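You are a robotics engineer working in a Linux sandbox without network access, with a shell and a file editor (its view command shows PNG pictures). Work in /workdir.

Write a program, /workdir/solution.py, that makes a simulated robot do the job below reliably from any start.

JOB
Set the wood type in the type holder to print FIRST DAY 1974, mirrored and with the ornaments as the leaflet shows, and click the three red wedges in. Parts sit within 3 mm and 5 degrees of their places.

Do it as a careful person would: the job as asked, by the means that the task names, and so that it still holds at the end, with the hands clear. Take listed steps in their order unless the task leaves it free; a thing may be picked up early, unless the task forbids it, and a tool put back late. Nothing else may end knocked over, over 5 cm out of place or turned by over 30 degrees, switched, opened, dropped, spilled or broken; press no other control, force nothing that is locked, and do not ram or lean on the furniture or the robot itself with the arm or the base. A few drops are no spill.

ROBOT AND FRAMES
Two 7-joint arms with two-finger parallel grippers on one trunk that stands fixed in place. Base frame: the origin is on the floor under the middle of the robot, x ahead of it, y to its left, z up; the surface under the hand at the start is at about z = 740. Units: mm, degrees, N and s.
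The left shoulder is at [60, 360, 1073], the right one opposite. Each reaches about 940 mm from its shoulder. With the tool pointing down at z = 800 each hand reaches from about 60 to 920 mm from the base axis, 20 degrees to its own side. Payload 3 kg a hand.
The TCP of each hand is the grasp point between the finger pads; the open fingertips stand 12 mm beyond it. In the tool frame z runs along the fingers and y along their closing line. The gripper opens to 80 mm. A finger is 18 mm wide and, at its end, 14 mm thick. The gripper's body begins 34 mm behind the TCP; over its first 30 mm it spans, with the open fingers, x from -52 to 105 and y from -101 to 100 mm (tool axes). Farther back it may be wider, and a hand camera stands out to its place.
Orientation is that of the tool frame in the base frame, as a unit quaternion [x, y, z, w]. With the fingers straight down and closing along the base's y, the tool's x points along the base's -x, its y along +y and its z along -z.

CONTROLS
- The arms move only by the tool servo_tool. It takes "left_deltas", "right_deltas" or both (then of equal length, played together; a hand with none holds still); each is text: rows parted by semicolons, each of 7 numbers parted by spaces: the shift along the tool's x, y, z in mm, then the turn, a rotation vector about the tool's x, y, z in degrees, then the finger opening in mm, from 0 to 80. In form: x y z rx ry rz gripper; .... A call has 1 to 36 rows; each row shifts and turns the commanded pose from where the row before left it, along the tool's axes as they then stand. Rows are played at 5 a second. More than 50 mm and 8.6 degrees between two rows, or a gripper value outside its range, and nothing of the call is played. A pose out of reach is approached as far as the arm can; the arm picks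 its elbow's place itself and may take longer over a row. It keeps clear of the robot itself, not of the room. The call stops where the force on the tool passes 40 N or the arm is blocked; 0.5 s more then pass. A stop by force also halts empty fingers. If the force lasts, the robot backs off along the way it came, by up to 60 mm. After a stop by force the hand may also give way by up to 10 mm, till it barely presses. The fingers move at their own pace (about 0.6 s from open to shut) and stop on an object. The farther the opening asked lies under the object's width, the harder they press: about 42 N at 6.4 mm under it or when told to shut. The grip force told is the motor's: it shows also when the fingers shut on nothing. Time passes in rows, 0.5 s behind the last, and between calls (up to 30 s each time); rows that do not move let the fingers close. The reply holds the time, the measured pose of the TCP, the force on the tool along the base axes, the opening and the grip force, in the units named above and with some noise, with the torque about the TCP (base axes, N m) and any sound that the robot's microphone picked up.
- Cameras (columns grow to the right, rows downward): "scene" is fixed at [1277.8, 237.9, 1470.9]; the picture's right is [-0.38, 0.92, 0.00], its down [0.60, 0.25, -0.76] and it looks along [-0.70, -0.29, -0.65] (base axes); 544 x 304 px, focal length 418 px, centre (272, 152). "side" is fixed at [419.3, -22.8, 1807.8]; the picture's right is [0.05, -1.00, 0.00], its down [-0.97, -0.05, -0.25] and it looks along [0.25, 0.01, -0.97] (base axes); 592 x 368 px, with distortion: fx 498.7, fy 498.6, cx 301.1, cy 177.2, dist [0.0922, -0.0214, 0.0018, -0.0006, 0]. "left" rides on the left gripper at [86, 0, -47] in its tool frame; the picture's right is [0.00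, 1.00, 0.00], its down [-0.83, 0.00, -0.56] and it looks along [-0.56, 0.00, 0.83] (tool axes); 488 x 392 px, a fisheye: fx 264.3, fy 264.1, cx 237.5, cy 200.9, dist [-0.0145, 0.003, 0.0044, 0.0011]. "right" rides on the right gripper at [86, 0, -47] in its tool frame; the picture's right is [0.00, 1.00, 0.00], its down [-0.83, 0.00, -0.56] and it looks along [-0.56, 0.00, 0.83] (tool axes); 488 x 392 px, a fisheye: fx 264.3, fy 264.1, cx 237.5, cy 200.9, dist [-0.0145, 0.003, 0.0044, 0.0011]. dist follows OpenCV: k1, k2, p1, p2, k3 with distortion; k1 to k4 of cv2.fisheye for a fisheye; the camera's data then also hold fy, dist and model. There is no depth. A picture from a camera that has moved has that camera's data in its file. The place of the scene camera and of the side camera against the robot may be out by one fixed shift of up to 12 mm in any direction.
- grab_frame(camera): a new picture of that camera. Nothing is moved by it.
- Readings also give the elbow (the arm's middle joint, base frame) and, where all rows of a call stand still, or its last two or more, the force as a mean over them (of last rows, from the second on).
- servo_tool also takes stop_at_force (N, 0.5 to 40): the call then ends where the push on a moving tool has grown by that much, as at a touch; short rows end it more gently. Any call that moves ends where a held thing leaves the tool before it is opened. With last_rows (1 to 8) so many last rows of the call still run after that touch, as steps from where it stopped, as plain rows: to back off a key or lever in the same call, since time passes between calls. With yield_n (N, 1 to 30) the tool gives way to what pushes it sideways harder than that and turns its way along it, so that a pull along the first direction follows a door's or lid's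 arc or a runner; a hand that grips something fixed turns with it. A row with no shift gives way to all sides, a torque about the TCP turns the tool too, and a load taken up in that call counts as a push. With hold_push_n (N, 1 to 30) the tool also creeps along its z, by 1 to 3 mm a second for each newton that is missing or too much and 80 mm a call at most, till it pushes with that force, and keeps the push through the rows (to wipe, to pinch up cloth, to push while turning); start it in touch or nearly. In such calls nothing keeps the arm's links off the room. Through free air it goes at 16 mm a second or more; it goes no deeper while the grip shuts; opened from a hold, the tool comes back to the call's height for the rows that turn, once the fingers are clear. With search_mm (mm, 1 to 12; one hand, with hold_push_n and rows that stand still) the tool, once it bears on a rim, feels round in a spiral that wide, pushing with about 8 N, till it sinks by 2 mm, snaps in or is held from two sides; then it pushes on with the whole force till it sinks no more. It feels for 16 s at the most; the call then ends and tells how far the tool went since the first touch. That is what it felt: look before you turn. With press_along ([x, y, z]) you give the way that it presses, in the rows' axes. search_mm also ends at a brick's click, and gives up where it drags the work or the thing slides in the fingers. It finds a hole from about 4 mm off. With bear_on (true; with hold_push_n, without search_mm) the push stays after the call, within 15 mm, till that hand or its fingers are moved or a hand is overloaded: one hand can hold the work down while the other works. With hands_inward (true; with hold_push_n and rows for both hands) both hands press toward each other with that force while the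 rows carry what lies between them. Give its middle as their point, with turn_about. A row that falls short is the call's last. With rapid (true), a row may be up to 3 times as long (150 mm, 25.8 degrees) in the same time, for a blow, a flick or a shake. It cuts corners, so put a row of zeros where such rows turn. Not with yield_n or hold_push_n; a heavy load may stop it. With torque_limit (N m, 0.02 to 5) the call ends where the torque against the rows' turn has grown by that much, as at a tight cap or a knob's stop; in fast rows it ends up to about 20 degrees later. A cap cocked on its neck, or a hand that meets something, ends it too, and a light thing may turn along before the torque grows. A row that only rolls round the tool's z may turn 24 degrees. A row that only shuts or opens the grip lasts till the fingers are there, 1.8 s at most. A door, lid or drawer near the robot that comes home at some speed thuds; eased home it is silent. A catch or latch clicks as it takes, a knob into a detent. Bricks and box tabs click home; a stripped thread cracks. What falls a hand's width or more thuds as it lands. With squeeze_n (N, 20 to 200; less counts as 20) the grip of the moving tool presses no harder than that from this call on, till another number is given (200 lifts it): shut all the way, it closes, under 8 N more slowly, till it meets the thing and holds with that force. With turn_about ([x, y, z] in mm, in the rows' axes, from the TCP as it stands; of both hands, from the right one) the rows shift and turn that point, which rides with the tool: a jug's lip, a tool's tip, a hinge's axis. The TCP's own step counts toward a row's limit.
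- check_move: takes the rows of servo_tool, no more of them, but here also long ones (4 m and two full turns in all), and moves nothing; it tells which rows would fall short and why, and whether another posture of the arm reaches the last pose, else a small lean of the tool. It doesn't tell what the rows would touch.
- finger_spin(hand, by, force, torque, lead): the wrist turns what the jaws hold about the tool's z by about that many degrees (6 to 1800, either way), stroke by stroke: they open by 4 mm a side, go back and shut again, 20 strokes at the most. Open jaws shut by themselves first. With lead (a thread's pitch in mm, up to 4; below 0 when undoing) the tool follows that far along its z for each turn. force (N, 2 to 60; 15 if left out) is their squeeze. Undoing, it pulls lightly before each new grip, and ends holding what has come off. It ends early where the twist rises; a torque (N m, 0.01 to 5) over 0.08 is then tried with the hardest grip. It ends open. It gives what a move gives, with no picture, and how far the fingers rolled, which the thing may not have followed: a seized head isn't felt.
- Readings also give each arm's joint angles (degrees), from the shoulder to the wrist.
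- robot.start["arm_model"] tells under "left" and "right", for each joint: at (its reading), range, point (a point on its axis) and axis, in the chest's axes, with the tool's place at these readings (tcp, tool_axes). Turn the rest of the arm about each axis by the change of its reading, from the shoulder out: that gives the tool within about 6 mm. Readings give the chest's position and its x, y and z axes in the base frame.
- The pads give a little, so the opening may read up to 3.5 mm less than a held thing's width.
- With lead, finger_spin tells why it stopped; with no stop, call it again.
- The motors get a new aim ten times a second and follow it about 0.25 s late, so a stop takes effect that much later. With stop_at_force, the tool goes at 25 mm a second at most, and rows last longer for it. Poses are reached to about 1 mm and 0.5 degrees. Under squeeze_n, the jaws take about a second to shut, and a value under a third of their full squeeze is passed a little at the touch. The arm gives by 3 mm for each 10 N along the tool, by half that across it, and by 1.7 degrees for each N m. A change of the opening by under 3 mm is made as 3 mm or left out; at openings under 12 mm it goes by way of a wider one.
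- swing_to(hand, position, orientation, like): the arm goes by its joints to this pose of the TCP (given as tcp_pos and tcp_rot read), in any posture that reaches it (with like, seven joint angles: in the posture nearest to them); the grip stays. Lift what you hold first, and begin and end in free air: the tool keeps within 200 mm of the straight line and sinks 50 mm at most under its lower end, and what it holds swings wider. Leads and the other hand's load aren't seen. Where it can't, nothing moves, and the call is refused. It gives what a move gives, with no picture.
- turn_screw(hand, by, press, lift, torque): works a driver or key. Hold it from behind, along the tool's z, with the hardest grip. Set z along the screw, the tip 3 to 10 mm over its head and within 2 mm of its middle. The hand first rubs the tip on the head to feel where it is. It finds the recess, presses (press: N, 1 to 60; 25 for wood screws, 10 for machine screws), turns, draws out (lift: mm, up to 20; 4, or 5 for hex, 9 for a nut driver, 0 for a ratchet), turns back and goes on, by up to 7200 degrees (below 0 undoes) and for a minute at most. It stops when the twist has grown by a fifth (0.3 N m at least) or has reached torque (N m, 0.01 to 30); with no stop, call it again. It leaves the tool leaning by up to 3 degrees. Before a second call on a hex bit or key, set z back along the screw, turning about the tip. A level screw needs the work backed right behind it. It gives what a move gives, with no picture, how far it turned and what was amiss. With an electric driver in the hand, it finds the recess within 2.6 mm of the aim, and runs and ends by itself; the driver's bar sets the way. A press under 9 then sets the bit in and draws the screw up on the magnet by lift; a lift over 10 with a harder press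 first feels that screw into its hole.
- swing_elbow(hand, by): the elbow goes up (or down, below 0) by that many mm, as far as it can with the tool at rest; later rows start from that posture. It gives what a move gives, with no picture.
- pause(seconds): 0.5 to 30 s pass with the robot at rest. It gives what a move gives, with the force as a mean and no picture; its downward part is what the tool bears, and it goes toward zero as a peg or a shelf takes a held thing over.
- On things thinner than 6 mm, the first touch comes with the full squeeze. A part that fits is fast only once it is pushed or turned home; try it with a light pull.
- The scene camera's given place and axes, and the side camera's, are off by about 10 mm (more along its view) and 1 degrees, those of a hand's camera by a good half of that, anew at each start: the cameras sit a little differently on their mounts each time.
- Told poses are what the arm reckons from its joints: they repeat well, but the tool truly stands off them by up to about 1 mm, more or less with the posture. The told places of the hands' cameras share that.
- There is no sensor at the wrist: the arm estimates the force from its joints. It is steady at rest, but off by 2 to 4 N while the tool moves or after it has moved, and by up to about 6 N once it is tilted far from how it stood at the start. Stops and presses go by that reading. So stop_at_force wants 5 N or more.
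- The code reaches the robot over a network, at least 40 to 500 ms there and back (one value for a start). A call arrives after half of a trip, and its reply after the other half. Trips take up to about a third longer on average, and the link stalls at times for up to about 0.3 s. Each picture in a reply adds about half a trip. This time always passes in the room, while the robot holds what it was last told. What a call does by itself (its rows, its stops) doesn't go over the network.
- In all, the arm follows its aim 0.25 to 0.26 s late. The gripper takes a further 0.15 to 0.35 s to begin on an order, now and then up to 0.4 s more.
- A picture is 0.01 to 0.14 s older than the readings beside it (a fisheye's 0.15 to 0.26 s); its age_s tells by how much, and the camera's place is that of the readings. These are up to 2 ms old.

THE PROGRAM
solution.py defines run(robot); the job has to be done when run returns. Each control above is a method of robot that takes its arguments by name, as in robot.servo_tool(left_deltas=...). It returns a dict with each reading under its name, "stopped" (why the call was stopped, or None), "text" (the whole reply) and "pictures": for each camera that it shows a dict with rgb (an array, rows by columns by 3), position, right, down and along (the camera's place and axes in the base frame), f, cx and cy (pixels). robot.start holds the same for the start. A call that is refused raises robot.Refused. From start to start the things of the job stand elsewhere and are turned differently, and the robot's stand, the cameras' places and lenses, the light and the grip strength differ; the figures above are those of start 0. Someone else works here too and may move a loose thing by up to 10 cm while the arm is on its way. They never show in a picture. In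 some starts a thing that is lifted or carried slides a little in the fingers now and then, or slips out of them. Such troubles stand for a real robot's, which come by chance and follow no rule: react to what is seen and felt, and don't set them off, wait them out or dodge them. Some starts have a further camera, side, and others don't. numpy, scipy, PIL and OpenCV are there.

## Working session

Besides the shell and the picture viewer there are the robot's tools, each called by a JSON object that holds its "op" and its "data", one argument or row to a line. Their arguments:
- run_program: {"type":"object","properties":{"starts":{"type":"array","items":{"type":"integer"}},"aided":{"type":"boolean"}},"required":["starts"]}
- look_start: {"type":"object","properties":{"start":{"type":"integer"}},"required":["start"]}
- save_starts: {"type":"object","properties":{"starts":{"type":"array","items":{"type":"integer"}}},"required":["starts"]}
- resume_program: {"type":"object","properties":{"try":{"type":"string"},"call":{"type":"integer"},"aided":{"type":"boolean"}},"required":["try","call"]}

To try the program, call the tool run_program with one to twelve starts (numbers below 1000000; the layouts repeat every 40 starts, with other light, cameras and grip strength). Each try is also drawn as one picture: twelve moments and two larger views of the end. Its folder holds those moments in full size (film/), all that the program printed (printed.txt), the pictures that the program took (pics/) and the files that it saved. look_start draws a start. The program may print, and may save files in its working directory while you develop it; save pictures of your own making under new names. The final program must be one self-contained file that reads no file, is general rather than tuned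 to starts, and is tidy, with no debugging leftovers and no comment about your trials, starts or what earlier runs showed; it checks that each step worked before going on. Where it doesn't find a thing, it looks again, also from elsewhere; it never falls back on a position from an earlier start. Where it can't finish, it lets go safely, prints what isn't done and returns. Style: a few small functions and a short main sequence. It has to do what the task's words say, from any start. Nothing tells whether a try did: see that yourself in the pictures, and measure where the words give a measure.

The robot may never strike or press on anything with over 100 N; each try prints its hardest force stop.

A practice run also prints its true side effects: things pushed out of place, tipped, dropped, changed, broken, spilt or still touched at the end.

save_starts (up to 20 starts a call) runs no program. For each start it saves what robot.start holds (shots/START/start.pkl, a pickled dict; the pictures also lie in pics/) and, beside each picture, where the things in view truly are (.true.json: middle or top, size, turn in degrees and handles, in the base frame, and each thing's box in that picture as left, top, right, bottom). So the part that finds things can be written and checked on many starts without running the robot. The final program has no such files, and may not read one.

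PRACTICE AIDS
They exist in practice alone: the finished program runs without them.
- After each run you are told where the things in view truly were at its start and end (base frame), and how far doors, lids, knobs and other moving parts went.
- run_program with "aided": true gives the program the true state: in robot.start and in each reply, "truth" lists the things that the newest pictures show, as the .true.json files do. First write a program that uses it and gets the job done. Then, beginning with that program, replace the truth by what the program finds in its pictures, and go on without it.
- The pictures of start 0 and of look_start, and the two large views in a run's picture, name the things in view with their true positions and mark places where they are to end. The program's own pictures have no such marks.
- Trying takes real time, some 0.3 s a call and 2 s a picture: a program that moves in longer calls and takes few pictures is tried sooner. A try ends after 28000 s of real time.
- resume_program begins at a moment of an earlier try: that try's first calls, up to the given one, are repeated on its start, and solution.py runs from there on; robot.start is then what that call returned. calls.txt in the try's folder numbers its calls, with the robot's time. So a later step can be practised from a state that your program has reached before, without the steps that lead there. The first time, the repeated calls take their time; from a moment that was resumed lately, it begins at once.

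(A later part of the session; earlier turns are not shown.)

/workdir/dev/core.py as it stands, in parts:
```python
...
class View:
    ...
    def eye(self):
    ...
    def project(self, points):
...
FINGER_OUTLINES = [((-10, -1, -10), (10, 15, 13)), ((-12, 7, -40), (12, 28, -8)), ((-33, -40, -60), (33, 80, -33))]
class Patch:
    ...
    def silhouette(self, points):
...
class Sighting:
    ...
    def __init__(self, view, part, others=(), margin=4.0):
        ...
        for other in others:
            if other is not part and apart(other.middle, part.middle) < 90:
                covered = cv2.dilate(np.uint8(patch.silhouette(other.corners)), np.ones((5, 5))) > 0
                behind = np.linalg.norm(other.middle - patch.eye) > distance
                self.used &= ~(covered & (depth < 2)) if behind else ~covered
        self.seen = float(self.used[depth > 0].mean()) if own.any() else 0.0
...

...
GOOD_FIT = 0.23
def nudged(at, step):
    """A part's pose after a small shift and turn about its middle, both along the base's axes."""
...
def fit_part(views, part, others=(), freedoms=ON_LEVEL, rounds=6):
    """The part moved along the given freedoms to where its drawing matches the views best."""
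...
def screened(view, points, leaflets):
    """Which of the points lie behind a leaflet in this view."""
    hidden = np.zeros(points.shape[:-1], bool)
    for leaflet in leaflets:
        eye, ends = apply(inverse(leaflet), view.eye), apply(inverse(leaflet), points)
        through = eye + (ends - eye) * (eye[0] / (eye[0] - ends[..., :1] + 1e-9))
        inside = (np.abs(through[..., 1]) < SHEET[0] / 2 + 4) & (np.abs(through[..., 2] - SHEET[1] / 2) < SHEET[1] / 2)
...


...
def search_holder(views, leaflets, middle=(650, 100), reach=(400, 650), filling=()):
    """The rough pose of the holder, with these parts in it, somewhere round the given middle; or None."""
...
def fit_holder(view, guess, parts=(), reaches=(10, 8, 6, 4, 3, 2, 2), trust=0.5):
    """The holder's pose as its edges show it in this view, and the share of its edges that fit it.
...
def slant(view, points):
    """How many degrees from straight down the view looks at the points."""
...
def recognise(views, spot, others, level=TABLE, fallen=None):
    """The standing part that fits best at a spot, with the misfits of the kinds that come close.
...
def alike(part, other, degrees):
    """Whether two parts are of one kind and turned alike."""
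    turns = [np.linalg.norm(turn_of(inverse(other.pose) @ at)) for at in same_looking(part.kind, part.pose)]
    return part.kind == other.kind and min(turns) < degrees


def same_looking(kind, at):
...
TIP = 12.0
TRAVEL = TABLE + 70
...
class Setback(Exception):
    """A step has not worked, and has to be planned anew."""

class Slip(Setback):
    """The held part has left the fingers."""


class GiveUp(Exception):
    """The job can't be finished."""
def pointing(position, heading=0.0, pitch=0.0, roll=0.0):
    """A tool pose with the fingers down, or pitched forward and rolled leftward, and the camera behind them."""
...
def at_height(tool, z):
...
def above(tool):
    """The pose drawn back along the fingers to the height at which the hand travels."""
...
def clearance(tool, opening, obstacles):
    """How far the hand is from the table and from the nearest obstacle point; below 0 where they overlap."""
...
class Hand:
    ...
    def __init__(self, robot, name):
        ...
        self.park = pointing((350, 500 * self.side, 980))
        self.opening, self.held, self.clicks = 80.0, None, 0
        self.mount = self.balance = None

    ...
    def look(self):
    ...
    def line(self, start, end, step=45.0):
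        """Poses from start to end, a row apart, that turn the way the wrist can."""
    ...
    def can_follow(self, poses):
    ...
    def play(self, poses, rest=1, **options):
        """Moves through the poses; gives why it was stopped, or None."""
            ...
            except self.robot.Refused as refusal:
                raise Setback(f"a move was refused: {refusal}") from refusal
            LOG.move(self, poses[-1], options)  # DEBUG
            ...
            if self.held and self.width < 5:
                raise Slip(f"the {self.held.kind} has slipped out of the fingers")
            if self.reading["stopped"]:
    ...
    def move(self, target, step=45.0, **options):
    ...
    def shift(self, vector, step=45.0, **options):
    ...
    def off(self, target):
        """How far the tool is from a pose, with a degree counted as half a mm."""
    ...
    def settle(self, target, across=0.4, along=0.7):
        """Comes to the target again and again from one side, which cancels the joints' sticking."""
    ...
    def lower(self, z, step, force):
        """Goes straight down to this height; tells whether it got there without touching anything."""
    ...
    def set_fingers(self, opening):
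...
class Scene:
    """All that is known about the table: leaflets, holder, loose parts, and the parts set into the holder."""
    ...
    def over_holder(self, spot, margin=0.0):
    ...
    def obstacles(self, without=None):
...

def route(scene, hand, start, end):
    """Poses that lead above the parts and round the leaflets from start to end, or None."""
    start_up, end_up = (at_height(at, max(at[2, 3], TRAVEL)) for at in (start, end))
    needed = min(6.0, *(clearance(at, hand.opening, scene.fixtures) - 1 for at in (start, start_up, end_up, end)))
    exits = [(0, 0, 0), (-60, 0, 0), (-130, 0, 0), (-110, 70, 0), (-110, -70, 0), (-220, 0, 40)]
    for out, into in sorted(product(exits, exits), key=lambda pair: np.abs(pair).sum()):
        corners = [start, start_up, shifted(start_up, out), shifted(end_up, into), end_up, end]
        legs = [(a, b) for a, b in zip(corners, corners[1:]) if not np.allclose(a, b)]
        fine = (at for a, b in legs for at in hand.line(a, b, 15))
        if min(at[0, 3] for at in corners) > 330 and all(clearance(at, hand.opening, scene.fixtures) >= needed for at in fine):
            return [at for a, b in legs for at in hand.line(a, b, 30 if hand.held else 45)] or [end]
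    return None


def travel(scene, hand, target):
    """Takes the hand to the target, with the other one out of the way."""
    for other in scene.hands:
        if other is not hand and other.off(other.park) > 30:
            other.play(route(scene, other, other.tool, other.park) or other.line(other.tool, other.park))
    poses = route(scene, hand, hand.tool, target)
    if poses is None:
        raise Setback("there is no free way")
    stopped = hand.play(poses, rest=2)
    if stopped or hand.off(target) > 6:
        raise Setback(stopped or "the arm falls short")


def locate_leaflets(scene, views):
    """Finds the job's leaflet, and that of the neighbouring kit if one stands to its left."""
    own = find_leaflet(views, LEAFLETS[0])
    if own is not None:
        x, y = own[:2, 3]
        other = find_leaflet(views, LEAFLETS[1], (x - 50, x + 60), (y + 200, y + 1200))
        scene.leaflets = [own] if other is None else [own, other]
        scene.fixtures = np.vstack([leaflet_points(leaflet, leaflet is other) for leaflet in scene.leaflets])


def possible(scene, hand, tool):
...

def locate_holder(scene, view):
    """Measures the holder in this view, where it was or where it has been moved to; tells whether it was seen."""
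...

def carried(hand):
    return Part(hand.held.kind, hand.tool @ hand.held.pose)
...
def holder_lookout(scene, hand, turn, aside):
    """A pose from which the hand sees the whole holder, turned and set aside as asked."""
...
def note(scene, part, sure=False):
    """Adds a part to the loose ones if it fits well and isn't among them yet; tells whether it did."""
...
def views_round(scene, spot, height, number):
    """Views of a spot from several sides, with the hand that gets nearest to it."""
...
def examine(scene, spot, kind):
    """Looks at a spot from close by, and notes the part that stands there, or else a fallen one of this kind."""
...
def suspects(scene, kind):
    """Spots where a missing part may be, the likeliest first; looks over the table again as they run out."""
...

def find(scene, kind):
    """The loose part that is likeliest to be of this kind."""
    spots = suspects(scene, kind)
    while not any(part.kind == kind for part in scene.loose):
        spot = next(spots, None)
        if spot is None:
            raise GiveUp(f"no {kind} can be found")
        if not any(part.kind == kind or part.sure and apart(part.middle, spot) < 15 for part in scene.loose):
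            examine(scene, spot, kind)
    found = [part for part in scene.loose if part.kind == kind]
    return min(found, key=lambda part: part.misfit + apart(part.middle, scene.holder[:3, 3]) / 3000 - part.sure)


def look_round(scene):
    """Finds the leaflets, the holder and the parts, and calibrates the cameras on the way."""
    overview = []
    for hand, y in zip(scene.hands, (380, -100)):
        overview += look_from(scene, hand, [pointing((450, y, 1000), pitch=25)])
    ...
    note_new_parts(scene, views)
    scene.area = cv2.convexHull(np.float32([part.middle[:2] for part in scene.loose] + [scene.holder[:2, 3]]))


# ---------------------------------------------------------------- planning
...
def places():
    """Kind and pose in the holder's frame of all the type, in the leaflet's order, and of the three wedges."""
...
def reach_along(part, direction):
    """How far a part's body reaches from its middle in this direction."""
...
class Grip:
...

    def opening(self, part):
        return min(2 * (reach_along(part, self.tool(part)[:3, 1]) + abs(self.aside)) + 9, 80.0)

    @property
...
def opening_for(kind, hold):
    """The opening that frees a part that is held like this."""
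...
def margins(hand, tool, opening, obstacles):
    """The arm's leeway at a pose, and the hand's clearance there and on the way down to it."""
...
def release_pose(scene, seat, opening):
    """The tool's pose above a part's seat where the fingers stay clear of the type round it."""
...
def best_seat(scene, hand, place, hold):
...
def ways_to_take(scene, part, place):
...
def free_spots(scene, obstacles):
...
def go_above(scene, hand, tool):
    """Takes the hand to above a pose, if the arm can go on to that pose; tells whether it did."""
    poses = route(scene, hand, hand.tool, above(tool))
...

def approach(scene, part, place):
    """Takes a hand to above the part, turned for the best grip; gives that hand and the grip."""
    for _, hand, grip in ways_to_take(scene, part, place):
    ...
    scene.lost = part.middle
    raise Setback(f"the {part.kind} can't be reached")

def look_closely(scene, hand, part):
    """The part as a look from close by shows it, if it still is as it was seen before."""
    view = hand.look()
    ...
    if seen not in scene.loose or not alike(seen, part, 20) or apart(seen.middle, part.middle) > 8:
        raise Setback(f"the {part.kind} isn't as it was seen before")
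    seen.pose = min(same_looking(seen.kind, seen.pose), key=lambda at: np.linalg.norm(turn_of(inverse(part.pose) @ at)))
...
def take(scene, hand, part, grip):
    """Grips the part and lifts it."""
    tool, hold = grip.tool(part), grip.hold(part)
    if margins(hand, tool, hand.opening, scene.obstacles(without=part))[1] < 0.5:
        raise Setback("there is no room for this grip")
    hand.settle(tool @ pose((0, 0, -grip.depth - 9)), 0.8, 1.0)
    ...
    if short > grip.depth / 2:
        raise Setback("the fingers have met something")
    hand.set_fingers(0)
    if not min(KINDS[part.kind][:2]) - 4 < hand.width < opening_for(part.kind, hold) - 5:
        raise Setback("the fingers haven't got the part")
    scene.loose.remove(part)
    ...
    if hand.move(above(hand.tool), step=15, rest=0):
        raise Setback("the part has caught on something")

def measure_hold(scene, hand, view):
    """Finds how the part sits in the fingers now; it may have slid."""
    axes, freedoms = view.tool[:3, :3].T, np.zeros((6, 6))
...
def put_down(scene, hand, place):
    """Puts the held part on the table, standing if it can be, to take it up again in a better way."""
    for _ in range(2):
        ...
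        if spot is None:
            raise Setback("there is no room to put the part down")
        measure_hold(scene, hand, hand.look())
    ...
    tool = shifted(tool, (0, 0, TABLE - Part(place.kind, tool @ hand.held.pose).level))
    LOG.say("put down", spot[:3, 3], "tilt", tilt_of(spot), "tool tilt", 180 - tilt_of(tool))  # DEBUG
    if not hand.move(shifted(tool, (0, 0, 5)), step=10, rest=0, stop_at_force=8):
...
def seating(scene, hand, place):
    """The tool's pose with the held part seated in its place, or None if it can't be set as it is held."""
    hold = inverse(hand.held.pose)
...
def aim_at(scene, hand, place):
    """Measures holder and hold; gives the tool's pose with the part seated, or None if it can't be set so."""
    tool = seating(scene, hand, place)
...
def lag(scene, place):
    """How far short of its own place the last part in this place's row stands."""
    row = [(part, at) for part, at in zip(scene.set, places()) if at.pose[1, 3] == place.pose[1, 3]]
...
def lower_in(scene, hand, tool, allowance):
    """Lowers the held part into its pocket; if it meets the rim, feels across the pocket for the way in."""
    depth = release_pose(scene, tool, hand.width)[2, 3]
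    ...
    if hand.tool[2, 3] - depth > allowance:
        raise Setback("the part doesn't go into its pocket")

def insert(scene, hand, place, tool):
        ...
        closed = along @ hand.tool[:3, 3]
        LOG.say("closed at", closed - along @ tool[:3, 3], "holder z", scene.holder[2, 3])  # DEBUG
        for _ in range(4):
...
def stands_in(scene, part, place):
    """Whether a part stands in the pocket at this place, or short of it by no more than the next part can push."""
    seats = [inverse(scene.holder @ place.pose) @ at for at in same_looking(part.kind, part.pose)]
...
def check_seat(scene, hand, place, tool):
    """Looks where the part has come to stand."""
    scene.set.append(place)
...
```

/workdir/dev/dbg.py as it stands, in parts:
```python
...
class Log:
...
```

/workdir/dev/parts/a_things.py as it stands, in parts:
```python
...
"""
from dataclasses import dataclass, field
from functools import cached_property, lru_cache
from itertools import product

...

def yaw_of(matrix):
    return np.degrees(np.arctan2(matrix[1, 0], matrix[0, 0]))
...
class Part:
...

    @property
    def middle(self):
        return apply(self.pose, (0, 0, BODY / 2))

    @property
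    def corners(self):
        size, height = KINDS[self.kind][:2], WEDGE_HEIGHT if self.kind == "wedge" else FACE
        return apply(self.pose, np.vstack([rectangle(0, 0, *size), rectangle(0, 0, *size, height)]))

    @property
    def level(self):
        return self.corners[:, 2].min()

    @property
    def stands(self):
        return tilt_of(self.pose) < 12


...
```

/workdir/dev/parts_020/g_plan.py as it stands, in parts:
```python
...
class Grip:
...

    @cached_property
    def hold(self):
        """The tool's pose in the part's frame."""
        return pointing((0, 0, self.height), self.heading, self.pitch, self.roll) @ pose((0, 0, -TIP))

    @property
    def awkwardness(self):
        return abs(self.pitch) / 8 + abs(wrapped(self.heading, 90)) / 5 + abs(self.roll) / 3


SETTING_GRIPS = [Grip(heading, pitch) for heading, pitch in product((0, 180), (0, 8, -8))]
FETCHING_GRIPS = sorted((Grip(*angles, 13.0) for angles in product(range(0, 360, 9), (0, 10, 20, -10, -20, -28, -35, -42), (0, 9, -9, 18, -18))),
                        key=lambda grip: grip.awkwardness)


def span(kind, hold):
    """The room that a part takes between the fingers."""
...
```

View /workdir/view/a.png

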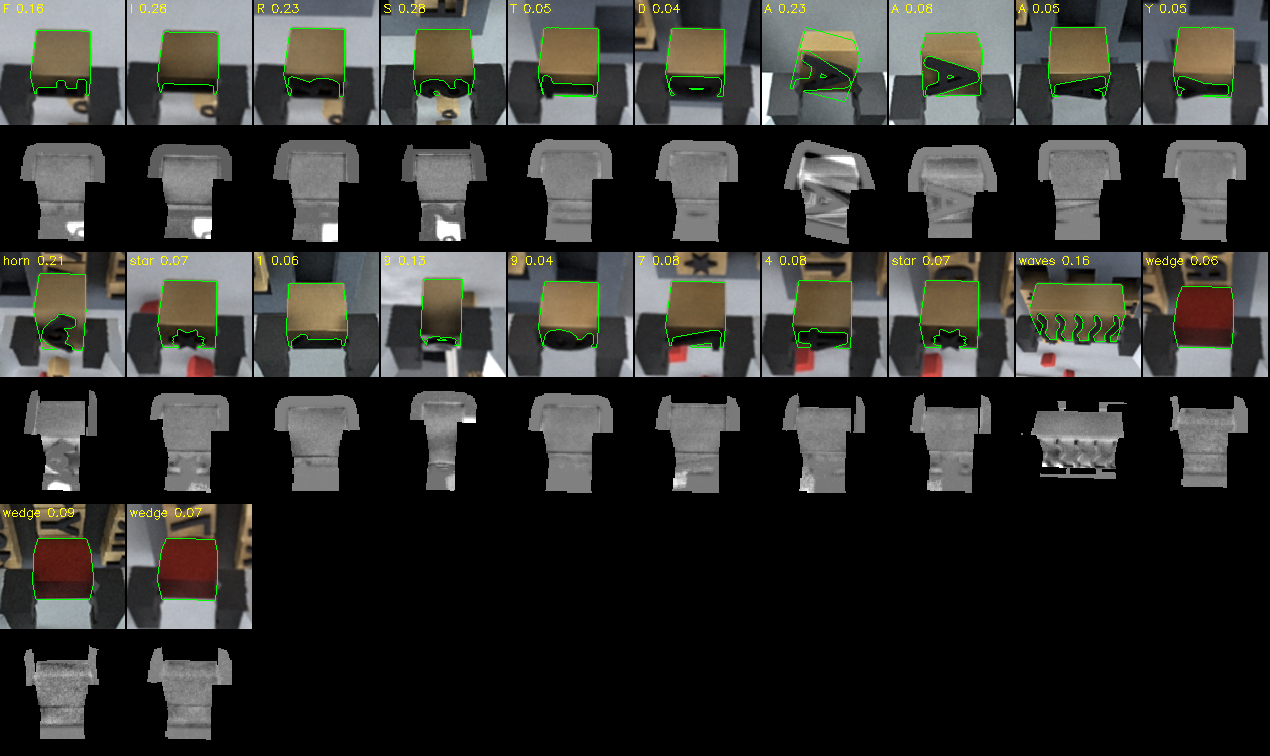

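```bash
cd /workdir/dev && python3 - <<'E'
from ed import *
sub('a_things.py','from dataclasses import dataclass, field\nfrom functools import cached_property, lru_cache\n','from contextlib import suppress\nfrom dataclasses import dataclass, field\nfrom functools import cached_property, lru_cache\n')
sub('b_view.py','''    @property
    def clear(self):
        """1 where the picture shows the room, 0 outside the lens and on the hand's own fingers."""
        if not hasattr(self, "_clear"):
            self._clear = np.zeros(self.grey.shape, np.float32)
            cv2.circle(self._clear, np.int32(self.centre).tolist(), int(self.focal[0] * 1.0), 1, -1)
            self._clear[[0, -1]] = self._clear[:, [0, -1]] = 0
            for side, (low, high) in product((1, -1), FINGER_OUTLINES):
                corners = np.array(list(product(*zip(low, high)))) + (0, self.opening / 2, 0)
                outline = self.project(apply(self.tool, corners * (1, side, 1)))
                cv2.fillConvexPoly(self._clear, cv2.convexHull(np.int32(outline)), 0)
        return self._clear

    def sample(self, image, points, smooth=cv2.INTER_LINEAR):
        """The image's values where these points (rows by columns by 3) appear."""
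        return cv2.remap(image, np.float32(self.project(points)), None, smooth)
''','''    @cached_property
    def clear(self):
        """1 where the picture shows the room, 0 outside the lens and on the hand's own fingers."""
        mask = np.zeros(self.grey.shape, np.float32)
        cv2.circle(mask, np.int32(self.centre).tolist(), int(self.focal[0]), 1, -1)
        mask[[0, -1]] = mask[:, [0, -1]] = 0
        for side, (low, high) in product((1, -1), FINGER_OUTLINES):
            corners = np.array(list(product(*zip(low, high)))) + (0, self.opening / 2, 0)
            outline = self.project(apply(self.tool, corners * (1, side, 1)))
            cv2.fillConvexPoly(mask, cv2.convexHull(np.int32(outline)), 0)
        return mask

    def sample(self, image, points):
        """The image's values where these points (rows by columns by 3) appear."""
        return cv2.remap(image, np.float32(self.project(points)), None, cv2.INTER_LINEAR)
''')
sub('b_view.py','''            if other is not part and apart(other.middle, part.middle) < 90:
                covered = cv2.dilate(np.uint8(patch.silhouette(other.corners)), np.ones((5, 5))) > 0
                behind = np.linalg.norm(other.middle - patch.eye) > distance
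''','''            if unit(other.middle - patch.eye) @ unit(part.middle - patch.eye) > np.cos(75 / distance):
                covered = cv2.dilate(np.uint8(patch.silhouette(other.corners)), np.ones((5, 5))) > 0
                behind = np.linalg.norm(other.middle - patch.eye) > distance
''')
sub('c_find.py','''    """Which of the points lie behind a leaflet in this view."""''','''    """Which of the points lie behind a leaflet in this view, or right on it."""''')
sub('c_find.py','''        eye, ends = apply(inverse(leaflet), view.eye), apply(inverse(leaflet), points)
''','''        eye, ends = (apply(inverse(leaflet), at) + (13, 0, 0) for at in (view.eye, points))
''')
sub('e_hand.py','''class Slip(Setback):
    """The held part has left the fingers."""


''','')
sub('e_hand.py','raise Slip(','raise Setback(')
sub('e_hand.py','self.opening, self.held, self.clicks = 80.0, None, 0','self.opening, self.held, self.misses, self.clicks = 80.0, None, 0, 0')
between('f_scene.py','def route(','def locate_leaflets','''def route(scene, hand, start, end):
    """Poses that lead above the parts and round the leaflets from start to end, or None."""
    start_up, end_up = (at_height(at, max(at[2, 3], TRAVEL)) for at in (start, end))
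    room = min(6.0, *(clearance(at, hand.opening, scene.fixtures) - 1 for at in (start, start_up, end_up, end)))
    leeway = min(0.0, *(hand.leeway(at) - 2 for at in (start, start_up, end_up, end)))
    exits = [(0, 0, 0), (-60, 0, 0), (-130, 0, 0), (-110, 70, 0), (-110, -70, 0), (-220, 0, 40)]
    for out, into in sorted(product(exits, exits), key=lambda pair: np.abs(pair).sum()):
        corners = [start, start_up, shifted(start_up, out), shifted(end_up, into), end_up, end]
        legs = [(a, b) for a, b in zip(corners, corners[1:]) if not np.allclose(a, b)]
        if all(at[0, 3] > 330 and hand.leeway(at) >= leeway and clearance(at, hand.opening, scene.fixtures) >= room
               for a, b in legs for at in hand.line(a, b, 15)):
            return [at for a, b in legs for at in hand.line(a, b, 30 if hand.held else 45)] or [end]
    return None


def park(scene, hands):
    for hand in hands:
        if hand.off(hand.park) > 30:
            hand.play(route(scene, hand, hand.tool, hand.park) or hand.line(hand.tool, hand.park))


def make_way(scene, hand):
    park(scene, [other for other in scene.hands if other is not hand])


def travel(scene, hand, target):
    """Takes the hand to the target, with the other one out of the way."""
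    poses = route(scene, hand, hand.tool, target)
    if poses is None:
        raise Setback("there is no free way")
    make_way(scene, hand)
    stopped = hand.play(poses, rest=2)
    if stopped or hand.off(target) > 6:
        raise Setback(stopped or "the arm falls short")


''')
between('f_scene.py','def find(scene','def look_round','''def find(scene, kind):
    """The loose part of this kind to use next; first searches till there are as many as the open places ask for."""
    def found():
        return [part for part in scene.loose if part.kind == kind]

    spots, needed = suspects(scene, kind), sum(place.kind == kind for place in places()[len(scene.set):])
    while len(found()) < needed:
        spot = next(spots, None)
        if spot is None:
            raise GiveUp(f"a {kind} can't be found")
        if len(found()) < needed and not any(part.sure and apart(part.middle, spot) < 15 for part in scene.loose):
            examine(scene, spot, kind)
    scene.lost = None
    return min(found(), key=lambda part: (not scene.over_holder(part.middle), not part.sure, part.misfit))


''')
sub('f_scene.py','''    scene.area = cv2.convexHull(np.float32([part.middle[:2] for part in scene.loose] + [scene.holder[:2, 3]]))
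''','''    scene.area = cv2.convexHull(np.float32([part.middle[:2] for part in scene.loose] + [scene.holder[:2, 3]]))
    return True
''')
sub('g_plan.py','''    def opening(self, part):
        return min(2 * (reach_along(part, self.tool(part)[:3, 1]) + abs(self.aside)) + 9, 80.0)
''','''    def opening(self, part):
        return min(opening_for(part.kind, self.hold(part)) + 2 * abs(self.aside), 80.0)
''')
E
cat > parts/h_job.py <<'E'
# ---------------------------------------------------------------- taking a part up and putting it down


def go_above(scene, hand, tool):
    """Takes the hand to above a pose, if the arm can go on to that pose; tells whether it did."""
    poses = route(scene, hand, hand.tool, above(tool))
    if poses is None:
        return False
    make_way(scene, hand)
    if not hand.can_follow(poses + hand.line(above(tool), tool)):
        return False
    travel(scene, hand, above(tool))
    return True


def approach(scene, part, place):
    """Takes a hand to above the part, turned for the best grip; gives that hand and the grip."""
    for _, hand, grip in ways_to_take(scene, part, place):
        hand.opening = grip.opening(part)
        LOG.say("approach", part.kind, hand.name, grip)  # DEBUG
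        if go_above(scene, hand, grip.tool(part)):
            return hand, grip
    scene.loose.remove(part)
    scene.lost = part.middle
    raise Setback(f"the {part.kind} can't be reached")


def look_closely(scene, hand, part):
    """The part as a look from close by shows it, if it still is as it was seen before."""
    view = hand.look()
    scene.loose.remove(part)
    scene.lost = part.middle
    if part.stands and not part.seated and slant(view, part.middle) < 58:
        seen = recognise([view], part.middle, scene.known, part.level)
    elif part.sure:
        seen = fit_part([view], part, scene.known)
    else:
        examine(scene, part.middle, part.kind)
        raise Setback("the part's face can't be read from there")
    if not note(scene, seen, sure=True) or not alike(seen, part, 20) or apart(seen.middle, part.middle) > 8:
        raise Setback(f"the {part.kind} isn't as it was seen before")
    seen.pose = min(same_looking(seen.kind, seen.pose), key=lambda at: angle_between(part.pose, at))
    return seen


def between_pads(part, width):
    """A gripped part in the tool's frame, turned flat against the pads if the opening tells that it has."""
    axis = np.abs(part.pose[1, :3]).argmax()
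    turn = Rotation.align_vectors([(0, np.sign(part.pose[1, axis]), 0)], [part.pose[:3, axis]])[0]
    flat = width < (*KINDS[part.kind][:2], FACE)[axis] + 0.5
    return Part(part.kind, nudged(part.pose, np.r_[0, 0, 0, turn.as_rotvec(degrees=True) * flat]))


def take(scene, hand, part, grip):
    """Grips the part and lifts it."""
    tool, hold = grip.tool(part), grip.hold(part)
    if margins(hand, tool, hand.opening, scene.obstacles(without=part))[1] < 0.5:
        raise Setback("there is no room for this grip")
    hand.settle(tool @ pose((0, 0, -grip.depth - 9)), 0.8, 1.0)
    hand.shift(tool[:3, 2] * (tool[:3, 2] @ (tool - hand.tool)[:3, 3]), step=5, stop_at_force=8)
    short = tool[:3, 2] @ (tool - hand.tool)[:3, 3]
    if short > grip.depth / 2:
        raise Setback("the fingers have met something")
    hand.set_fingers(0)
    if not min(KINDS[part.kind][:2]) - 4 < hand.width < opening_for(part.kind, hold) - 4:
        raise Setback("the fingers haven't got the part")
    scene.loose.remove(part)
    hand.held, hand.misses = between_pads(Part(part.kind, inverse(hold @ pose((0, 0, -short)))), hand.width), 0
    if hand.move(above(hand.tool), step=15, rest=0):
        raise Setback("the part has caught on something")


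def fetch(scene, part, place):
    """Takes a part up for a place; gives the hand that holds it."""
    hand, grip = approach(scene, part, place)
    take(scene, hand, look_closely(scene, hand, part), grip)
    return hand


def measure_hold(scene, hand, view):
    """Finds how the part sits in the fingers now; it may have slid."""
    freedoms = np.kron(np.diag([1, 4]), view.tool[:3, :3].T)
    flat = np.abs(hand.held.pose[1, :3]).max() > 0.995
    seen = fit_part([view], carried(hand), scene.known, freedoms[:2])
    slid = fit_part([view], seen, scene.known, freedoms[[0, 1, 2, 4]] if flat else freedoms, rounds=9)
    for fit in (seen, slid):  # DEBUG
        change = inverse(view.tool) @ fit.pose @ inverse(hand.held.pose) @ pose(hand.held.middle)  # DEBUG
        LOG.say("hold", fit.kind, "change", change[:3, 3] - hand.held.middle, turn_of(change), "misfit", fit.misfit)  # DEBUG
    seen = slid if slid.misfit < 0.8 * seen.misfit - 0.015 else seen
    if seen.misfit < 0.35:
        hand.held = Part(seen.kind, inverse(view.tool) @ seen.pose)


def lower_onto_table(hand, tool):
    """Lowers the held part from above this pose till it touches the table, and lets go; gives it as it was then."""
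    tool = shifted(tool, (0, 0, TABLE - Part(hand.held.kind, tool @ hand.held.pose).level))
    if not hand.move(shifted(tool, (0, 0, 5)), step=10, rest=0, stop_at_force=8):
        hand.lower(tool[2, 3] - 2, 1, 5)
    part, hand.held = carried(hand), None
    hand.set_fingers(hand.width + 10)
    hand.move(above(hand.tool), step=20)
    return part


def put_down(scene, hand, place):
    """Puts the held part on the table, standing if it can be, to take it up again in a better way."""
    for _ in range(2):
        hold = inverse(hand.held.pose)
        spot = next((at for at in stopovers(scene, hand, place) if go_above(scene, hand, at @ hold)), None)
        if spot is None:
            raise Setback("there is no room to put the part down")
        measure_hold(scene, hand, hand.look())
        if angle_between(inverse(hold), hand.held.pose) < 6:
            break
    LOG.say("put down", spot[:3, 3], "tilt", tilt_of(spot), "tool tilt", 180 - tilt_of(spot @ hold))  # DEBUG
    part = lower_onto_table(hand, spot @ hold)
    scene.lost = part.middle
    if tilt_of(part.pose) < 30:
        scene.loose.append(Part(part.kind, upright(*part.pose[:2, 3], TABLE, yaw_of(part.pose)), sure=True))
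    else:
        examine(scene, part.middle, part.kind)


# ---------------------------------------------------------------- setting a part into the holder


def seating(scene, hand, place):
    """The tool's pose with the held part seated in its place, or None if it can't be set as it is held."""
    hold = inverse(hand.held.pose)
    if abs(hold[1, 1]) < 0.995 or hold[2, 2] > -0.95:
        return None
    cost, tool = best_seat(scene, hand, place, hold)
    drop = release_pose(scene, tool, hand.width)[2, 3] - tool[2, 3]
    LOG.say("aim", cost, "drop", drop)  # DEBUG
    return tool if cost < np.inf and drop < 8.7 else None


def aim_at(scene, hand, place):
    """Measures holder and hold; gives the tool's pose with the part seated, or None if it can't be set so."""
    tool = seating(scene, hand, place)
    for _ in range(4):
        if tool is None:
            break
        measure_hold(scene, hand, measure_holder(scene, hand, tool))
        meant, tool = tool, seating(scene, hand, place)
        if tool is not None and np.linalg.norm((tool - meant)[:3, 3]) < 15 and hand.off(tool) < 150:
            return tool
    return None


def lag(scene, place):
    """How far short of its own place the last part in this place's row stands."""
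    row = [at.pose[0, 3] - part.pose[0, 3] for part, at in zip(scene.set, places())
           if at.pose[1, 3] == place.pose[1, 3] and at.kind != "waves"]
    return max(row[-1], 0) if row else 0.0


def lower_in(scene, hand, tool, allowance):
    """Lowers the held part into its pocket; if it meets the rim, feels across the pocket for the way in."""
    depth = release_pose(scene, tool, hand.width)[2, 3]
    hand.settle(shifted(tool, (0, 0, FACE + 4)), 0.25)
    hand.lower(depth, 2, 5)
    if depth + allowance < hand.tool[2, 3] < tool[2, 3] + RIM - FLOOR + 3:
        LOG.say("RIM", hand.tool[2, 3] - tool[2, 3])  # DEBUG
        here = shifted(hand.tool, (0, 0, -1.5))
        hand.play([shifted(here, scene.holder[:3, 1] * k) for k in (0, 0.8, 1.6, 0.8, 0, -0.8, -1.6, -0.8, 0)])
        hand.lower(depth, 2, 5)
    if hand.tool[2, 3] > depth + allowance:
        raise Setback("the part doesn't go into its pocket")


def close_up(scene, hand, tool):
    """Pushes the held part along its pocket till the row is closed, then backs it just clear of its neighbour."""
    along = scene.holder[:3, 0]
    near, far = (shifted(hand.tool, along * (along @ (tool - hand.tool)[:3, 3] + past)) for past in (-1.5, 5.5))
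    if not hand.play(hand.line(hand.tool, near, 1.5) + hand.line(near, far, 0.5), stop_at_force=5):
        raise Setback("the part doesn't meet its neighbour")
    closed = along @ hand.tool[:3, 3]
    LOG.say("closed at", closed - along @ tool[:3, 3], "holder z", scene.holder[2, 3])  # DEBUG
    for _ in range(4):
        if (free := closed - along @ hand.tool[:3, 3]) < 1.1:
            hand.shift(along * (free - 1.7))
    LOG.say("free", closed - along @ hand.tool[:3, 3])  # DEBUG


def insert(scene, hand, place, tool):
    """Sets the held part into its pocket, up against its neighbour, and lets go."""
    gap = {"waves": 0.0, "wedge": lag(scene, place) / 2 + 0.3}.get(place.kind, lag(scene, place) + 3.8)
    lower_in(scene, hand, shifted(tool, -gap * scene.holder[:3, 0]), 3.5 if place.kind == "wedge" else 1.5)
    if place.kind not in ("waves", "wedge"):
        close_up(scene, hand, tool)
    scene.lost, hand.held = carried(hand).middle, None
    hand.set_fingers(hand.width + 3.6)
    hand.move(at_height(hand.tool, TRAVEL), step=15, rest=0)


def stands_in(scene, part, place):
    """Whether a part stands in the pocket at this place, or short of it by no more than the next part can push."""
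    seats = [inverse(scene.holder @ place.pose) @ at for at in same_looking(part.kind, part.pose)]
    last = place.kind == "wedge" or not any(at.pose[1, 3] == place.pose[1, 3] and at.kind not in ("waves", "wedge")
                                            for at in places()[len(scene.set) + 1:])
    return part.kind == place.kind and part.misfit < GOOD_FIT and any(
        -(4.5 if last else 9) < at[0, 3] < 3.5 and abs(at[1, 3]) < 2 and abs(at[2, 3]) < 5
        and angle_between(np.eye(4), at) < 12 for at in seats)


def check_seat(scene, hand, place, tool):
    """Looks where the part has come to stand."""
    view = measure_holder(scene, hand, tool, [place])
    seen = fit_part([view], Part(place.kind, scene.holder @ place.pose, seated=True), scene.known)
    miss = inverse(scene.holder @ place.pose) @ seen.pose  # DEBUG
    LOG.say("seat", place.kind, miss[:3, 3], "yaw", yaw_of(miss), "misfit", seen.misfit)  # DEBUG
    if stands_in(scene, seen, place):
        scene.loose.append(seen)
    else:
        examine(scene, apply(scene.holder @ place.pose, (-6, 0, 10)), place.kind)


def set_part(scene, place):
    """Takes a part of the right kind a step nearer to the place; tells whether one stands there."""
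    hand = next((hand for hand in scene.hands if hand.held), None)
    if hand is None:
        part = find(scene, place.kind)
        if stands_in(scene, part, place):
            scene.loose.remove(part)
            short = (inverse(scene.holder @ place.pose) @ part.pose)[0, 3]
            scene.set.append(Part(place.kind, place.pose @ pose((short, 0, 0))))
            return True
        hand = fetch(scene, part, place)
    hand.misses += 1
    tool = aim_at(scene, hand, place) if hand.misses <= 2 else None
    if tool is None:
        put_down(scene, hand, place)
    else:
        insert(scene, hand, place, tool)
        check_seat(scene, hand, place, tool)
    return False


def click_in(scene, place):
    """Pushes a wedge down with the shut fingertips; tells whether it has clicked."""
    hand = min(scene.hands, key=lambda hand: apart(hand.tool[:3, 3], scene.holder[:3, 3]))
    hand.set_fingers(0)
    clicks, heading = hand.clicks, hand.heading(hand.tool)
    for force in (25, 32, 38):
        tool = pointing(apply(scene.holder @ place.pose, (-5, 0, WEDGE_HEIGHT + TIP)), heading)
        travel(scene, hand, above(tool))
        hand.settle(shifted(tool, (0, 0, 10)), 1.0, 1.0)
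        hand.lower(tool[2, 3] - force / 2, 1, force)
        hand.move(above(tool))
        if hand.clicks > clicks:
            return True
        measure_holder(scene, hand, tool)
    return False


def check_forme(scene):
    """Looks over the filled holder; tells whether every part is to be seen in its place."""
    views = views_round(scene, scene.holder[:3, 3], 130, 2)
    if not any(locate_holder(scene, view) for view in views):
        return False
    seated = scene.seated
    fits = [fit_part(views, part, seated, rounds=3) for part in seated]
    misses = [inverse(scene.holder @ place.pose) @ fit.pose for place, fit in zip(places(), fits)]
    for fit, miss in zip(fits, misses):  # DEBUG
        LOG.say("final", fit.kind, miss[:2, 3], "yaw", yaw_of(miss), "misfit", fit.misfit)  # DEBUG
    return all(fit.misfit < 0.33 and apart(miss[:, 3], (0, 0)) < 3 for fit, miss in zip(fits, misses))


# ---------------------------------------------------------------- the job


def recover(scene):
    """Notes what has slipped out of the fingers, and brings a hand that is down back up."""
    for hand in scene.hands:
        if hand.held and hand.width < 5:
            scene.lost, hand.held = carried(hand).middle, None
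        if hand.tool[2, 3] < TRAVEL - 4:
            if not hand.held and hand.opening == 0 and hand.width > 5:
                hand.set_fingers(hand.width + 5)
            hand.move(above(hand.tool), step=15)


def persist(scene, tries, aim, step, *arguments):
    """Repeats a step, which tells whether its aim is reached, and gives up after so many tries."""
    for _ in range(tries):
        try:
            recover(scene)
            if step(scene, *arguments):
                return
        except Setback as setback:
            LOG.say("SETBACK", setback)  # DEBUG
            print(f"While {aim}: {setback}.")
    raise GiveUp(f"{aim} has failed")


def clear_away(scene):
    """Puts down what a hand still holds, and takes both hands out of the way."""
    for hand in scene.hands:
        for spot in free_spots(scene, scene.obstacles()) if hand.held else []:
            if go_above(scene, hand, tool := shifted(hand.tool, spot + (0, 0, TABLE + 15) - carried(hand).middle)):
                lower_onto_table(hand, tool)
                break
    park(scene, scene.hands)
    return True


def run(robot):
    scene = Scene(robot)
    LOG.start(scene)  # DEBUG
    try:
        persist(scene, 3, "finding the things", look_round)
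        for place in places():
            persist(scene, 20, f"setting the {place.kind}", set_part, place)
            if place.kind == "wedge":
                persist(scene, 3, "clicking a wedge in", click_in, place)
        persist(scene, 2, "checking the type", check_forme)
        print("The type is set and the three wedges have clicked in.")
    except GiveUp as trouble:
        print(f"Not done: {trouble}. Still to be set:", [place.kind for place in places()[len(scene.set):]])
    with suppress(GiveUp):
        persist(scene, 3, "clearing away", clear_away)
E
python3 - <<'E'
from ed import *
sub('a_things.py','''def yaw_of(matrix):''','''def angle_between(a, b):
    return float(np.linalg.norm(turn_of(inverse(a) @ b)))


def yaw_of(matrix):''')
sub('d_parts.py','''    turns = [np.linalg.norm(turn_of(inverse(other.pose) @ at)) for at in same_looking(part.kind, part.pose)]
''','''    turns = [angle_between(other.pose, at) for at in same_looking(part.kind, part.pose)]
''')
between('f_scene.py','def locate_holder','def carried','''def locate_holder(scene, view, added=()):
    """Measures the holder in this view, where it was or where it has been moved to; tells whether it was seen."""
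    def fit(guess, *reaches):
        parts = [Part(part.kind, guess @ part.pose) for part in filling]
        return fit_holder(view, guess, parts + [carried(view.camera)] if view.camera.held else parts, *reaches)

    filling = [*scene.set, *added]
    holder, share = fit(scene.holder, (5, 4, 3, 2, 2))
    if share < 0.7:
        rough = search_holder([view], scene.leaflets, scene.holder[:2, 3], (240, 240), filling)
        holder, share = (holder, share) if rough is None else fit(rough)
    LOG.holder(scene, holder, share)  # DEBUG
    if share >= 0.7:
        scene.holder = holder
    return share >= 0.7


def measure_holder(scene, hand, tool, added=()):
    """Measures the holder from just past a pose in which the tool is to work there; gives that view."""
    close = [at_height(tool @ pose((-ahead, 0, 0)), TRAVEL + up) for ahead, up in ((46, 0), (23, 30), (0, 70))]
    close = [at for at in close if hand.leeway(at) > 0 and clearance(at, hand.opening, scene.fixtures) > 4]
    wide = [shifted(holder_lookout(scene, hand, turn, 0), (0, 0, 60)) for turn in (0, 60, -60, 30)]
    for target in close[:1] + [at for at in wide if possible(scene, hand, at)]:
        travel(scene, hand, target)
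        if locate_holder(scene, view := hand.look(), added):
            return view
    raise Setback("the holder can't be seen")


''')
E
sh build.sh; python3 -c "import core"; python3 -m pyflakes core.py 2>/dev/null; python3 t20.py 0 1
```

```text
0 11 4 37s T(h11 p14 r0 d5 a-0 s0 l59 c6)
1 12 3 1s
```

{"op": "run_program", "data": {
  "starts": [3,16,11,0]
}}

```text
start 3: the program ran to its end; ended at 985 s after 581 calls; force stops 0; side effects: none; picture: runs/024_start3/film.png
truly, at the start (base frame, mm): type holder middle [725.0, 140.0, 751.0], turned -90.0 degrees; letter f type middle [641.0, 35.0, 752.0], turned -77.0 degrees; letter i type middle [854.0, 59.0, 752.0], turned -138.0 degrees; letter r type middle [851.0, 344.0, 752.0], turned 64.0 degrees; letter s type middle [624.0, -54.0, 752.0], turned 138.0 degrees; letter t type middle [614.0, 151.0, 752.0], turned -142.0 degrees; letter d type middle [669.0, -66.0, 752.0], turned -75.0 degrees; letter a type middle [799.0, 21.0, 752.0], turned -104.0 degrees; letter y type middle [565.0, 186.0, 752.0], turned -40.0 degrees; post horn type middle [786.0, 299.0, 752.0], turned -62.0 degrees; star type middle [628.0, 396.0, 752.0], turned -101.0 degrees; figure one type middle [803.0, -39.0, 752.0], turned -47.0 degrees; figure nine type middle [521.0, 242.0, 752.0], turned -122.0 degrees; figure seven type middle [621.0, 355.0, 752.0], turned 11.0 degrees; figure four type middle [838.0, 223.0, 752.0], turned 67.0 degrees; star type middle [649.0, 285.0, 752.0], turned -70.0 degrees
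truly, at the end (base frame, mm): type holder middle [725.0, 140.0, 751.0], turned -90.0 degrees; letter f type middle [759.0, 82.0, 762.0], turned -90.0 degrees; letter i type middle [759.0, 93.0, 762.0], turned 90.0 degrees; letter r type middle [759.0, 106.0, 762.0], turned -90.0 degrees; letter s type middle [759.0, 121.0, 762.0], turned 90.0 degrees; letter t type middle [759.0, 137.0, 762.0], turned -90.0 degrees; letter d type middle [726.0, 77.0, 762.0], turned -89.0 degrees; letter a type middle [726.0, 93.0, 762.0], turned -89.0 degrees; letter y type middle [725.0, 110.0, 762.0], turned -90.0 degrees; post horn type middle [725.0, 135.0, 762.0], turned -90.0 degrees; star type middle [692.0, 73.0, 762.0], turned -90.0 degrees; figure one type middle [692.0, 87.0, 762.0], turned -90.0 degrees; figure nine type middle [692.0, 100.0, 762.0], turned -90.0 degrees; figure seven type middle [692.0, 114.0, 762.0], turned -90.0 degrees; figure four type middle [692.0, 129.0, 762.0], turned -90.0 degrees; star type middle [692.0, 145.0, 762.0], turned -90.0 degrees
While setting the Y: the part doesn't go into its pocket.
While setting the 7: the part doesn't go into its pocket.
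The type is set and the three wedges have clicked in.

start 16: the program ran to its end; ended at 903 s after 543 calls; force stops 0; side effects: none; picture: runs/024_start16/film.png
truly, at the start (base frame, mm): type holder middle [675.0, 90.0, 751.0], turned -90.0 degrees; letter f type middle [919.0, -168.0, 752.0], turned 40.0 degrees; letter i type middle [625.0, 240.0, 752.0], turned 98.0 degrees; letter r type middle [594.0, 422.0, 752.0], turned -140.0 degrees; letter s type middle [787.0, -83.0, 752.0], turned 90.0 degrees; letter t type middle [513.0, 24.0, 752.0], turned -80.0 degrees; letter d type middle [663.0, -300.0, 752.0], turned -158.0 degrees; letter a type middle [783.0, 121.0, 752.0], turned -66.0 degrees; letter y type middle [561.0, 177.0, 752.0], turned -17.0 degrees; post horn type middle [657.0, 302.0, 752.0], turned 75.0 degrees; star type middle [547.0, 388.0, 752.0], turned -119.0 degrees; figure one type middle [695.0, 225.0, 752.0], turned 100.0 degrees; figure nine type middle [549.0, 334.0, 752.0], turned 47.0 degrees; figure seven type middle [524.0, 108.0, 752.0], turned 142.0 degrees; figure four type middle [511.0, 153.0, 752.0], turned -144.0 degrees; star type middle [737.0, 267.0, 752.0], turned -70.0 degrees
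truly, at the end (base frame, mm): type holder middle [675.0, 90.0, 751.0], turned -90.0 degrees; letter f type middle [1030.0, -143.0, 746.0], turned -130.0 degrees; letter i type middle [625.0, 240.0, 752.0], turned 98.0 degrees; letter r type middle [594.0, 422.0, 752.0], turned -140.0 degrees; letter s type middle [787.0, -83.0, 752.0], turned 90.0 degrees; letter t type middle [513.0, 24.0, 752.0], turned -80.0 degrees; letter d type middle [663.0, -300.0, 752.0], turned -158.0 degrees; letter a type middle [783.0, 121.0, 752.0], turned -66.0 degrees; letter y type middle [561.0, 177.0, 752.0], turned -17.0 degrees; post horn type middle [657.0, 302.0, 752.0], turned 75.0 degrees; star type middle [547.0, 388.0, 752.0], turned -119.0 degrees; figure one type middle [695.0, 225.0, 752.0], turned 100.0 degrees; figure nine type middle [549.0, 334.0, 752.0], turned 47.0 degrees; figure seven type middle [524.0, 108.0, 752.0], turned 142.0 degrees; figure four type middle [511.0, 153.0, 752.0], turned -144.0 degrees; star type middle [737.0, 267.0, 752.0], turned -70.0 degrees
While setting the F: the fingers haven't got the part.
While setting the F: the F isn't as it was seen before.
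While setting the F: the F can't be reached.
While setting the F: the arm falls short.
While setting the F: the arm falls short.
While setting the F: the arm falls short.
While setting the F: the arm falls short.
While setting the F: the arm falls short.
While setting the F: the arm falls short.
While setting the F: the arm falls short.
While setting the F: the arm falls short.
While setting the F: the arm falls short.
While setting the F: the arm falls short.
While setting the F: the arm falls short.
While setting the F: the arm falls short.
While setting the F: the arm falls short.
While setting the F: the arm falls short.
While setting the F: the arm falls short.
While setting the F: the arm falls short.
While setting the F: the arm falls short.
Not done: setting the F has failed. Still to be set: ['F', 'I', 'R', 'S', 'T', 'D', 'A', 'Y', 'horn', 'star', '1', '9', '7', '4', 'star', 'waves', 'wedge', 'wedge', 'wedge']

start 11: the program ran to its end; ended at 582 s after 339 calls; force stops 0; side effects: none; picture: runs/024_start11/film.png
truly, at the start (base frame, mm): type holder middle [664.0, 24.0, 751.0], turned 83.0 degrees; letter f type middle [709.0, 177.0, 752.0], turned 143.0 degrees; letter i type middle [759.0, -110.0, 752.0], turned 69.0 degrees; letter r type middle [510.0, 357.0, 752.0], turned 66.0 degrees; letter s type middle [686.0, -334.0, 752.0], turned 135.0 degrees; letter t type middle [458.0, -38.0, 752.0], turned 78.0 degrees; letter d type middle [722.0, -169.0, 752.0], turned -127.0 degrees; letter a type middle [552.0, -2.0, 752.0], turned 12.0 degrees; letter y type middle [780.0, 78.0, 752.0], turned 126.0 degrees; post horn type middle [575.0, -278.0, 752.0], turned 148.0 degrees; star type middle [584.0, 213.0, 752.0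], turned 58.0 degrees; figure one type middle [758.0, -160.0, 752.0], turned 173.0 degrees; figure nine type middle [827.0, 324.0, 752.0], turned 0.0 degrees; figure seven type middle [517.0, 58.0, 752.0], turned 18.0 degrees; figure four type middle [452.0, 167.0, 752.0], turned -122.0 degrees; star type middle [786.0, 127.0, 752.0], turned -80.0 degrees
truly, at the end (base frame, mm): type holder middle [664.0, 24.0, 751.0], turned 83.0 degrees; letter f type middle [638.0, 86.0, 762.0], turned 83.0 degrees; letter i type middle [636.0, 75.0, 762.0], turned 83.0 degrees; letter r type middle [635.0, 62.0, 762.0], turned 83.0 degrees; letter s type middle [630.0, 37.0, 762.0], turned -7.0 degrees; letter t type middle [481.0, -40.0, 752.0], turned 83.0 degrees; letter d type middle [722.0, -169.0, 752.0], turned -127.0 degrees; letter a type middle [552.0, -2.0, 752.0], turned 12.0 degrees; letter y type middle [780.0, 78.0, 752.0], turned 126.0 degrees; post horn type middle [575.0, -278.0, 752.0], turned 148.0 degrees; star type middle [584.0, 213.0, 752.0], turned 58.0 degrees; figure one type middle [758.0, -160.0, 752.0], turned 173.0 degrees; figure nine type middle [827.0, 324.0, 752.0], turned 0.0 degrees; figure seven type middle [517.0, 58.0, 752.0], turned 18.0 degrees; figure four type middle [452.0, 167.0, 752.0], turned -122.0 degrees; star type middle [786.0, 127.0, 752.0], turned -80.0 degrees
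While setting the T: the part doesn't meet its neighbour.
While setting the T: the part doesn't go into its pocket.
While setting the T: the part doesn't go into its pocket.
While setting the T: the part doesn't go into its pocket.
While setting the T: the part doesn't go into its pocket.
While setting the T: the part doesn't go into its pocket.
While setting the T: the part doesn't go into its pocket.
While setting the T: the part doesn't go into its pocket.
While setting the T: the part doesn't go into its pocket.
While setting the T: the part doesn't go into its pocket.
While setting the T: the part doesn't go into its pocket.
While setting the T: the part doesn't go into its pocket.
While setting the T: the part doesn't go into its pocket.
While setting the T: the part doesn't go into its pocket.
Not done: setting the T has failed. Still to be set: ['T', 'D', 'A', 'Y', 'horn', 'star', '1', '9', '7', '4', 'star', 'waves', 'wedge', 'wedge', 'wedge']

start 0: the program ran to its end; ended at 682 s after 364 calls; force stops 0; side effects: none; picture: runs/024_start0/film.png
truly, at the start (base frame, mm): type holder middle [708.0, 3.0, 751.0], turned -91.0 degrees; letter f type middle [584.0, 51.0, 752.0], turned -4.0 degrees; letter i type middle [475.0, 44.0, 752.0], turned -118.0 degrees; letter r type middle [745.0, 303.0, 752.0], turned 5.0 degrees; letter s type middle [566.0, -271.0, 752.0], turned -5.0 degrees; letter t type middle [803.0, 129.0, 752.0], turned -130.0 degrees; letter d type middle [660.0, -381.0, 752.0], turned -9.0 degrees; letter a type middle [777.0, -339.0, 752.0], turned -36.0 degrees; letter y type middle [718.0, 192.0, 752.0], turned -141.0 degrees; post horn type middle [870.0, -339.0, 752.0], turned -11.0 degrees; star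 type middle [658.0, 370.0, 752.0], turned -152.0 degrees; figure one type middle [729.0, -192.0, 752.0], turned 69.0 degrees; figure nine type middle [669.0, 217.0, 752.0], turned 168.0 degrees; figure seven type middle [775.0, 202.0, 752.0], turned 65.0 degrees; figure four type middle [742.0, 147.0, 752.0], turned -80.0 degrees; star type middle [667.0, 162.0, 752.0], turned -108.0 degrees
truly, at the end (base frame, mm): type holder middle [708.0, 3.0, 751.0], turned -91.0 degrees; letter f type middle [741.0, -50.0, 762.0], turned -90.0 degrees; letter i type middle [742.0, -38.0, 762.0], turned -90.0 degrees; letter r type middle [741.0, -23.0, 762.0], turned -90.0 degrees; letter s type middle [742.0, 8.0, 757.0], turned -173.0 degrees; letter t type middle [561.0, 1.0, 752.0], turned -91.0 degrees; letter d type middle [660.0, -381.0, 752.0], turned -9.0 degrees; letter a type middle [777.0, -339.0, 752.0], turned -36.0 degrees; letter y type middle [718.0, 192.0, 752.0], turned -141.0 degrees; post horn type middle [870.0, -339.0, 752.0], turned -11.0 degrees; star type middle [658.0, 370.0, 752.0], turned -152.0 degrees; figure one type middle [729.0, -192.0, 752.0], turned 69.0 degrees; figure nine type middle [669.0, 217.0, 752.0], turned 168.0 degrees; figure seven type middle [775.0, 202.0, 752.0], turned 65.0 degrees; figure four type middle [742.0, 147.0, 752.0], turned -80.0 degrees; star type middle [667.0, 162.0, 752.0], turned -108.0 degrees
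While setting the T: the part doesn't meet its neighbour.
While setting the T: the part doesn't go into its pocket.
While setting the T: the part doesn't go into its pocket.
While setting the T: the part doesn't go into its pocket.
While setting the T: the part doesn't go into its pocket.
While setting the T: the part doesn't go into its pocket.
While setting the T: the part doesn't go into its pocket.
While setting the T: the part doesn't go into its pocket.
While setting the T: the part doesn't go into its pocket.
While setting the T: the part doesn't go into its pocket.
While setting the T: the part doesn't go into its pocket.
While setting the T: the part doesn't go into its pocket.
While setting the T: the part doesn't go into its pocket.
Not done: setting the T has failed. Still to be set: ['T', 'D', 'A', 'Y', 'horn', 'star', '1', '9', '7', '4', 'star', 'waves', 'wedge', 'wedge', 'wedge']
```

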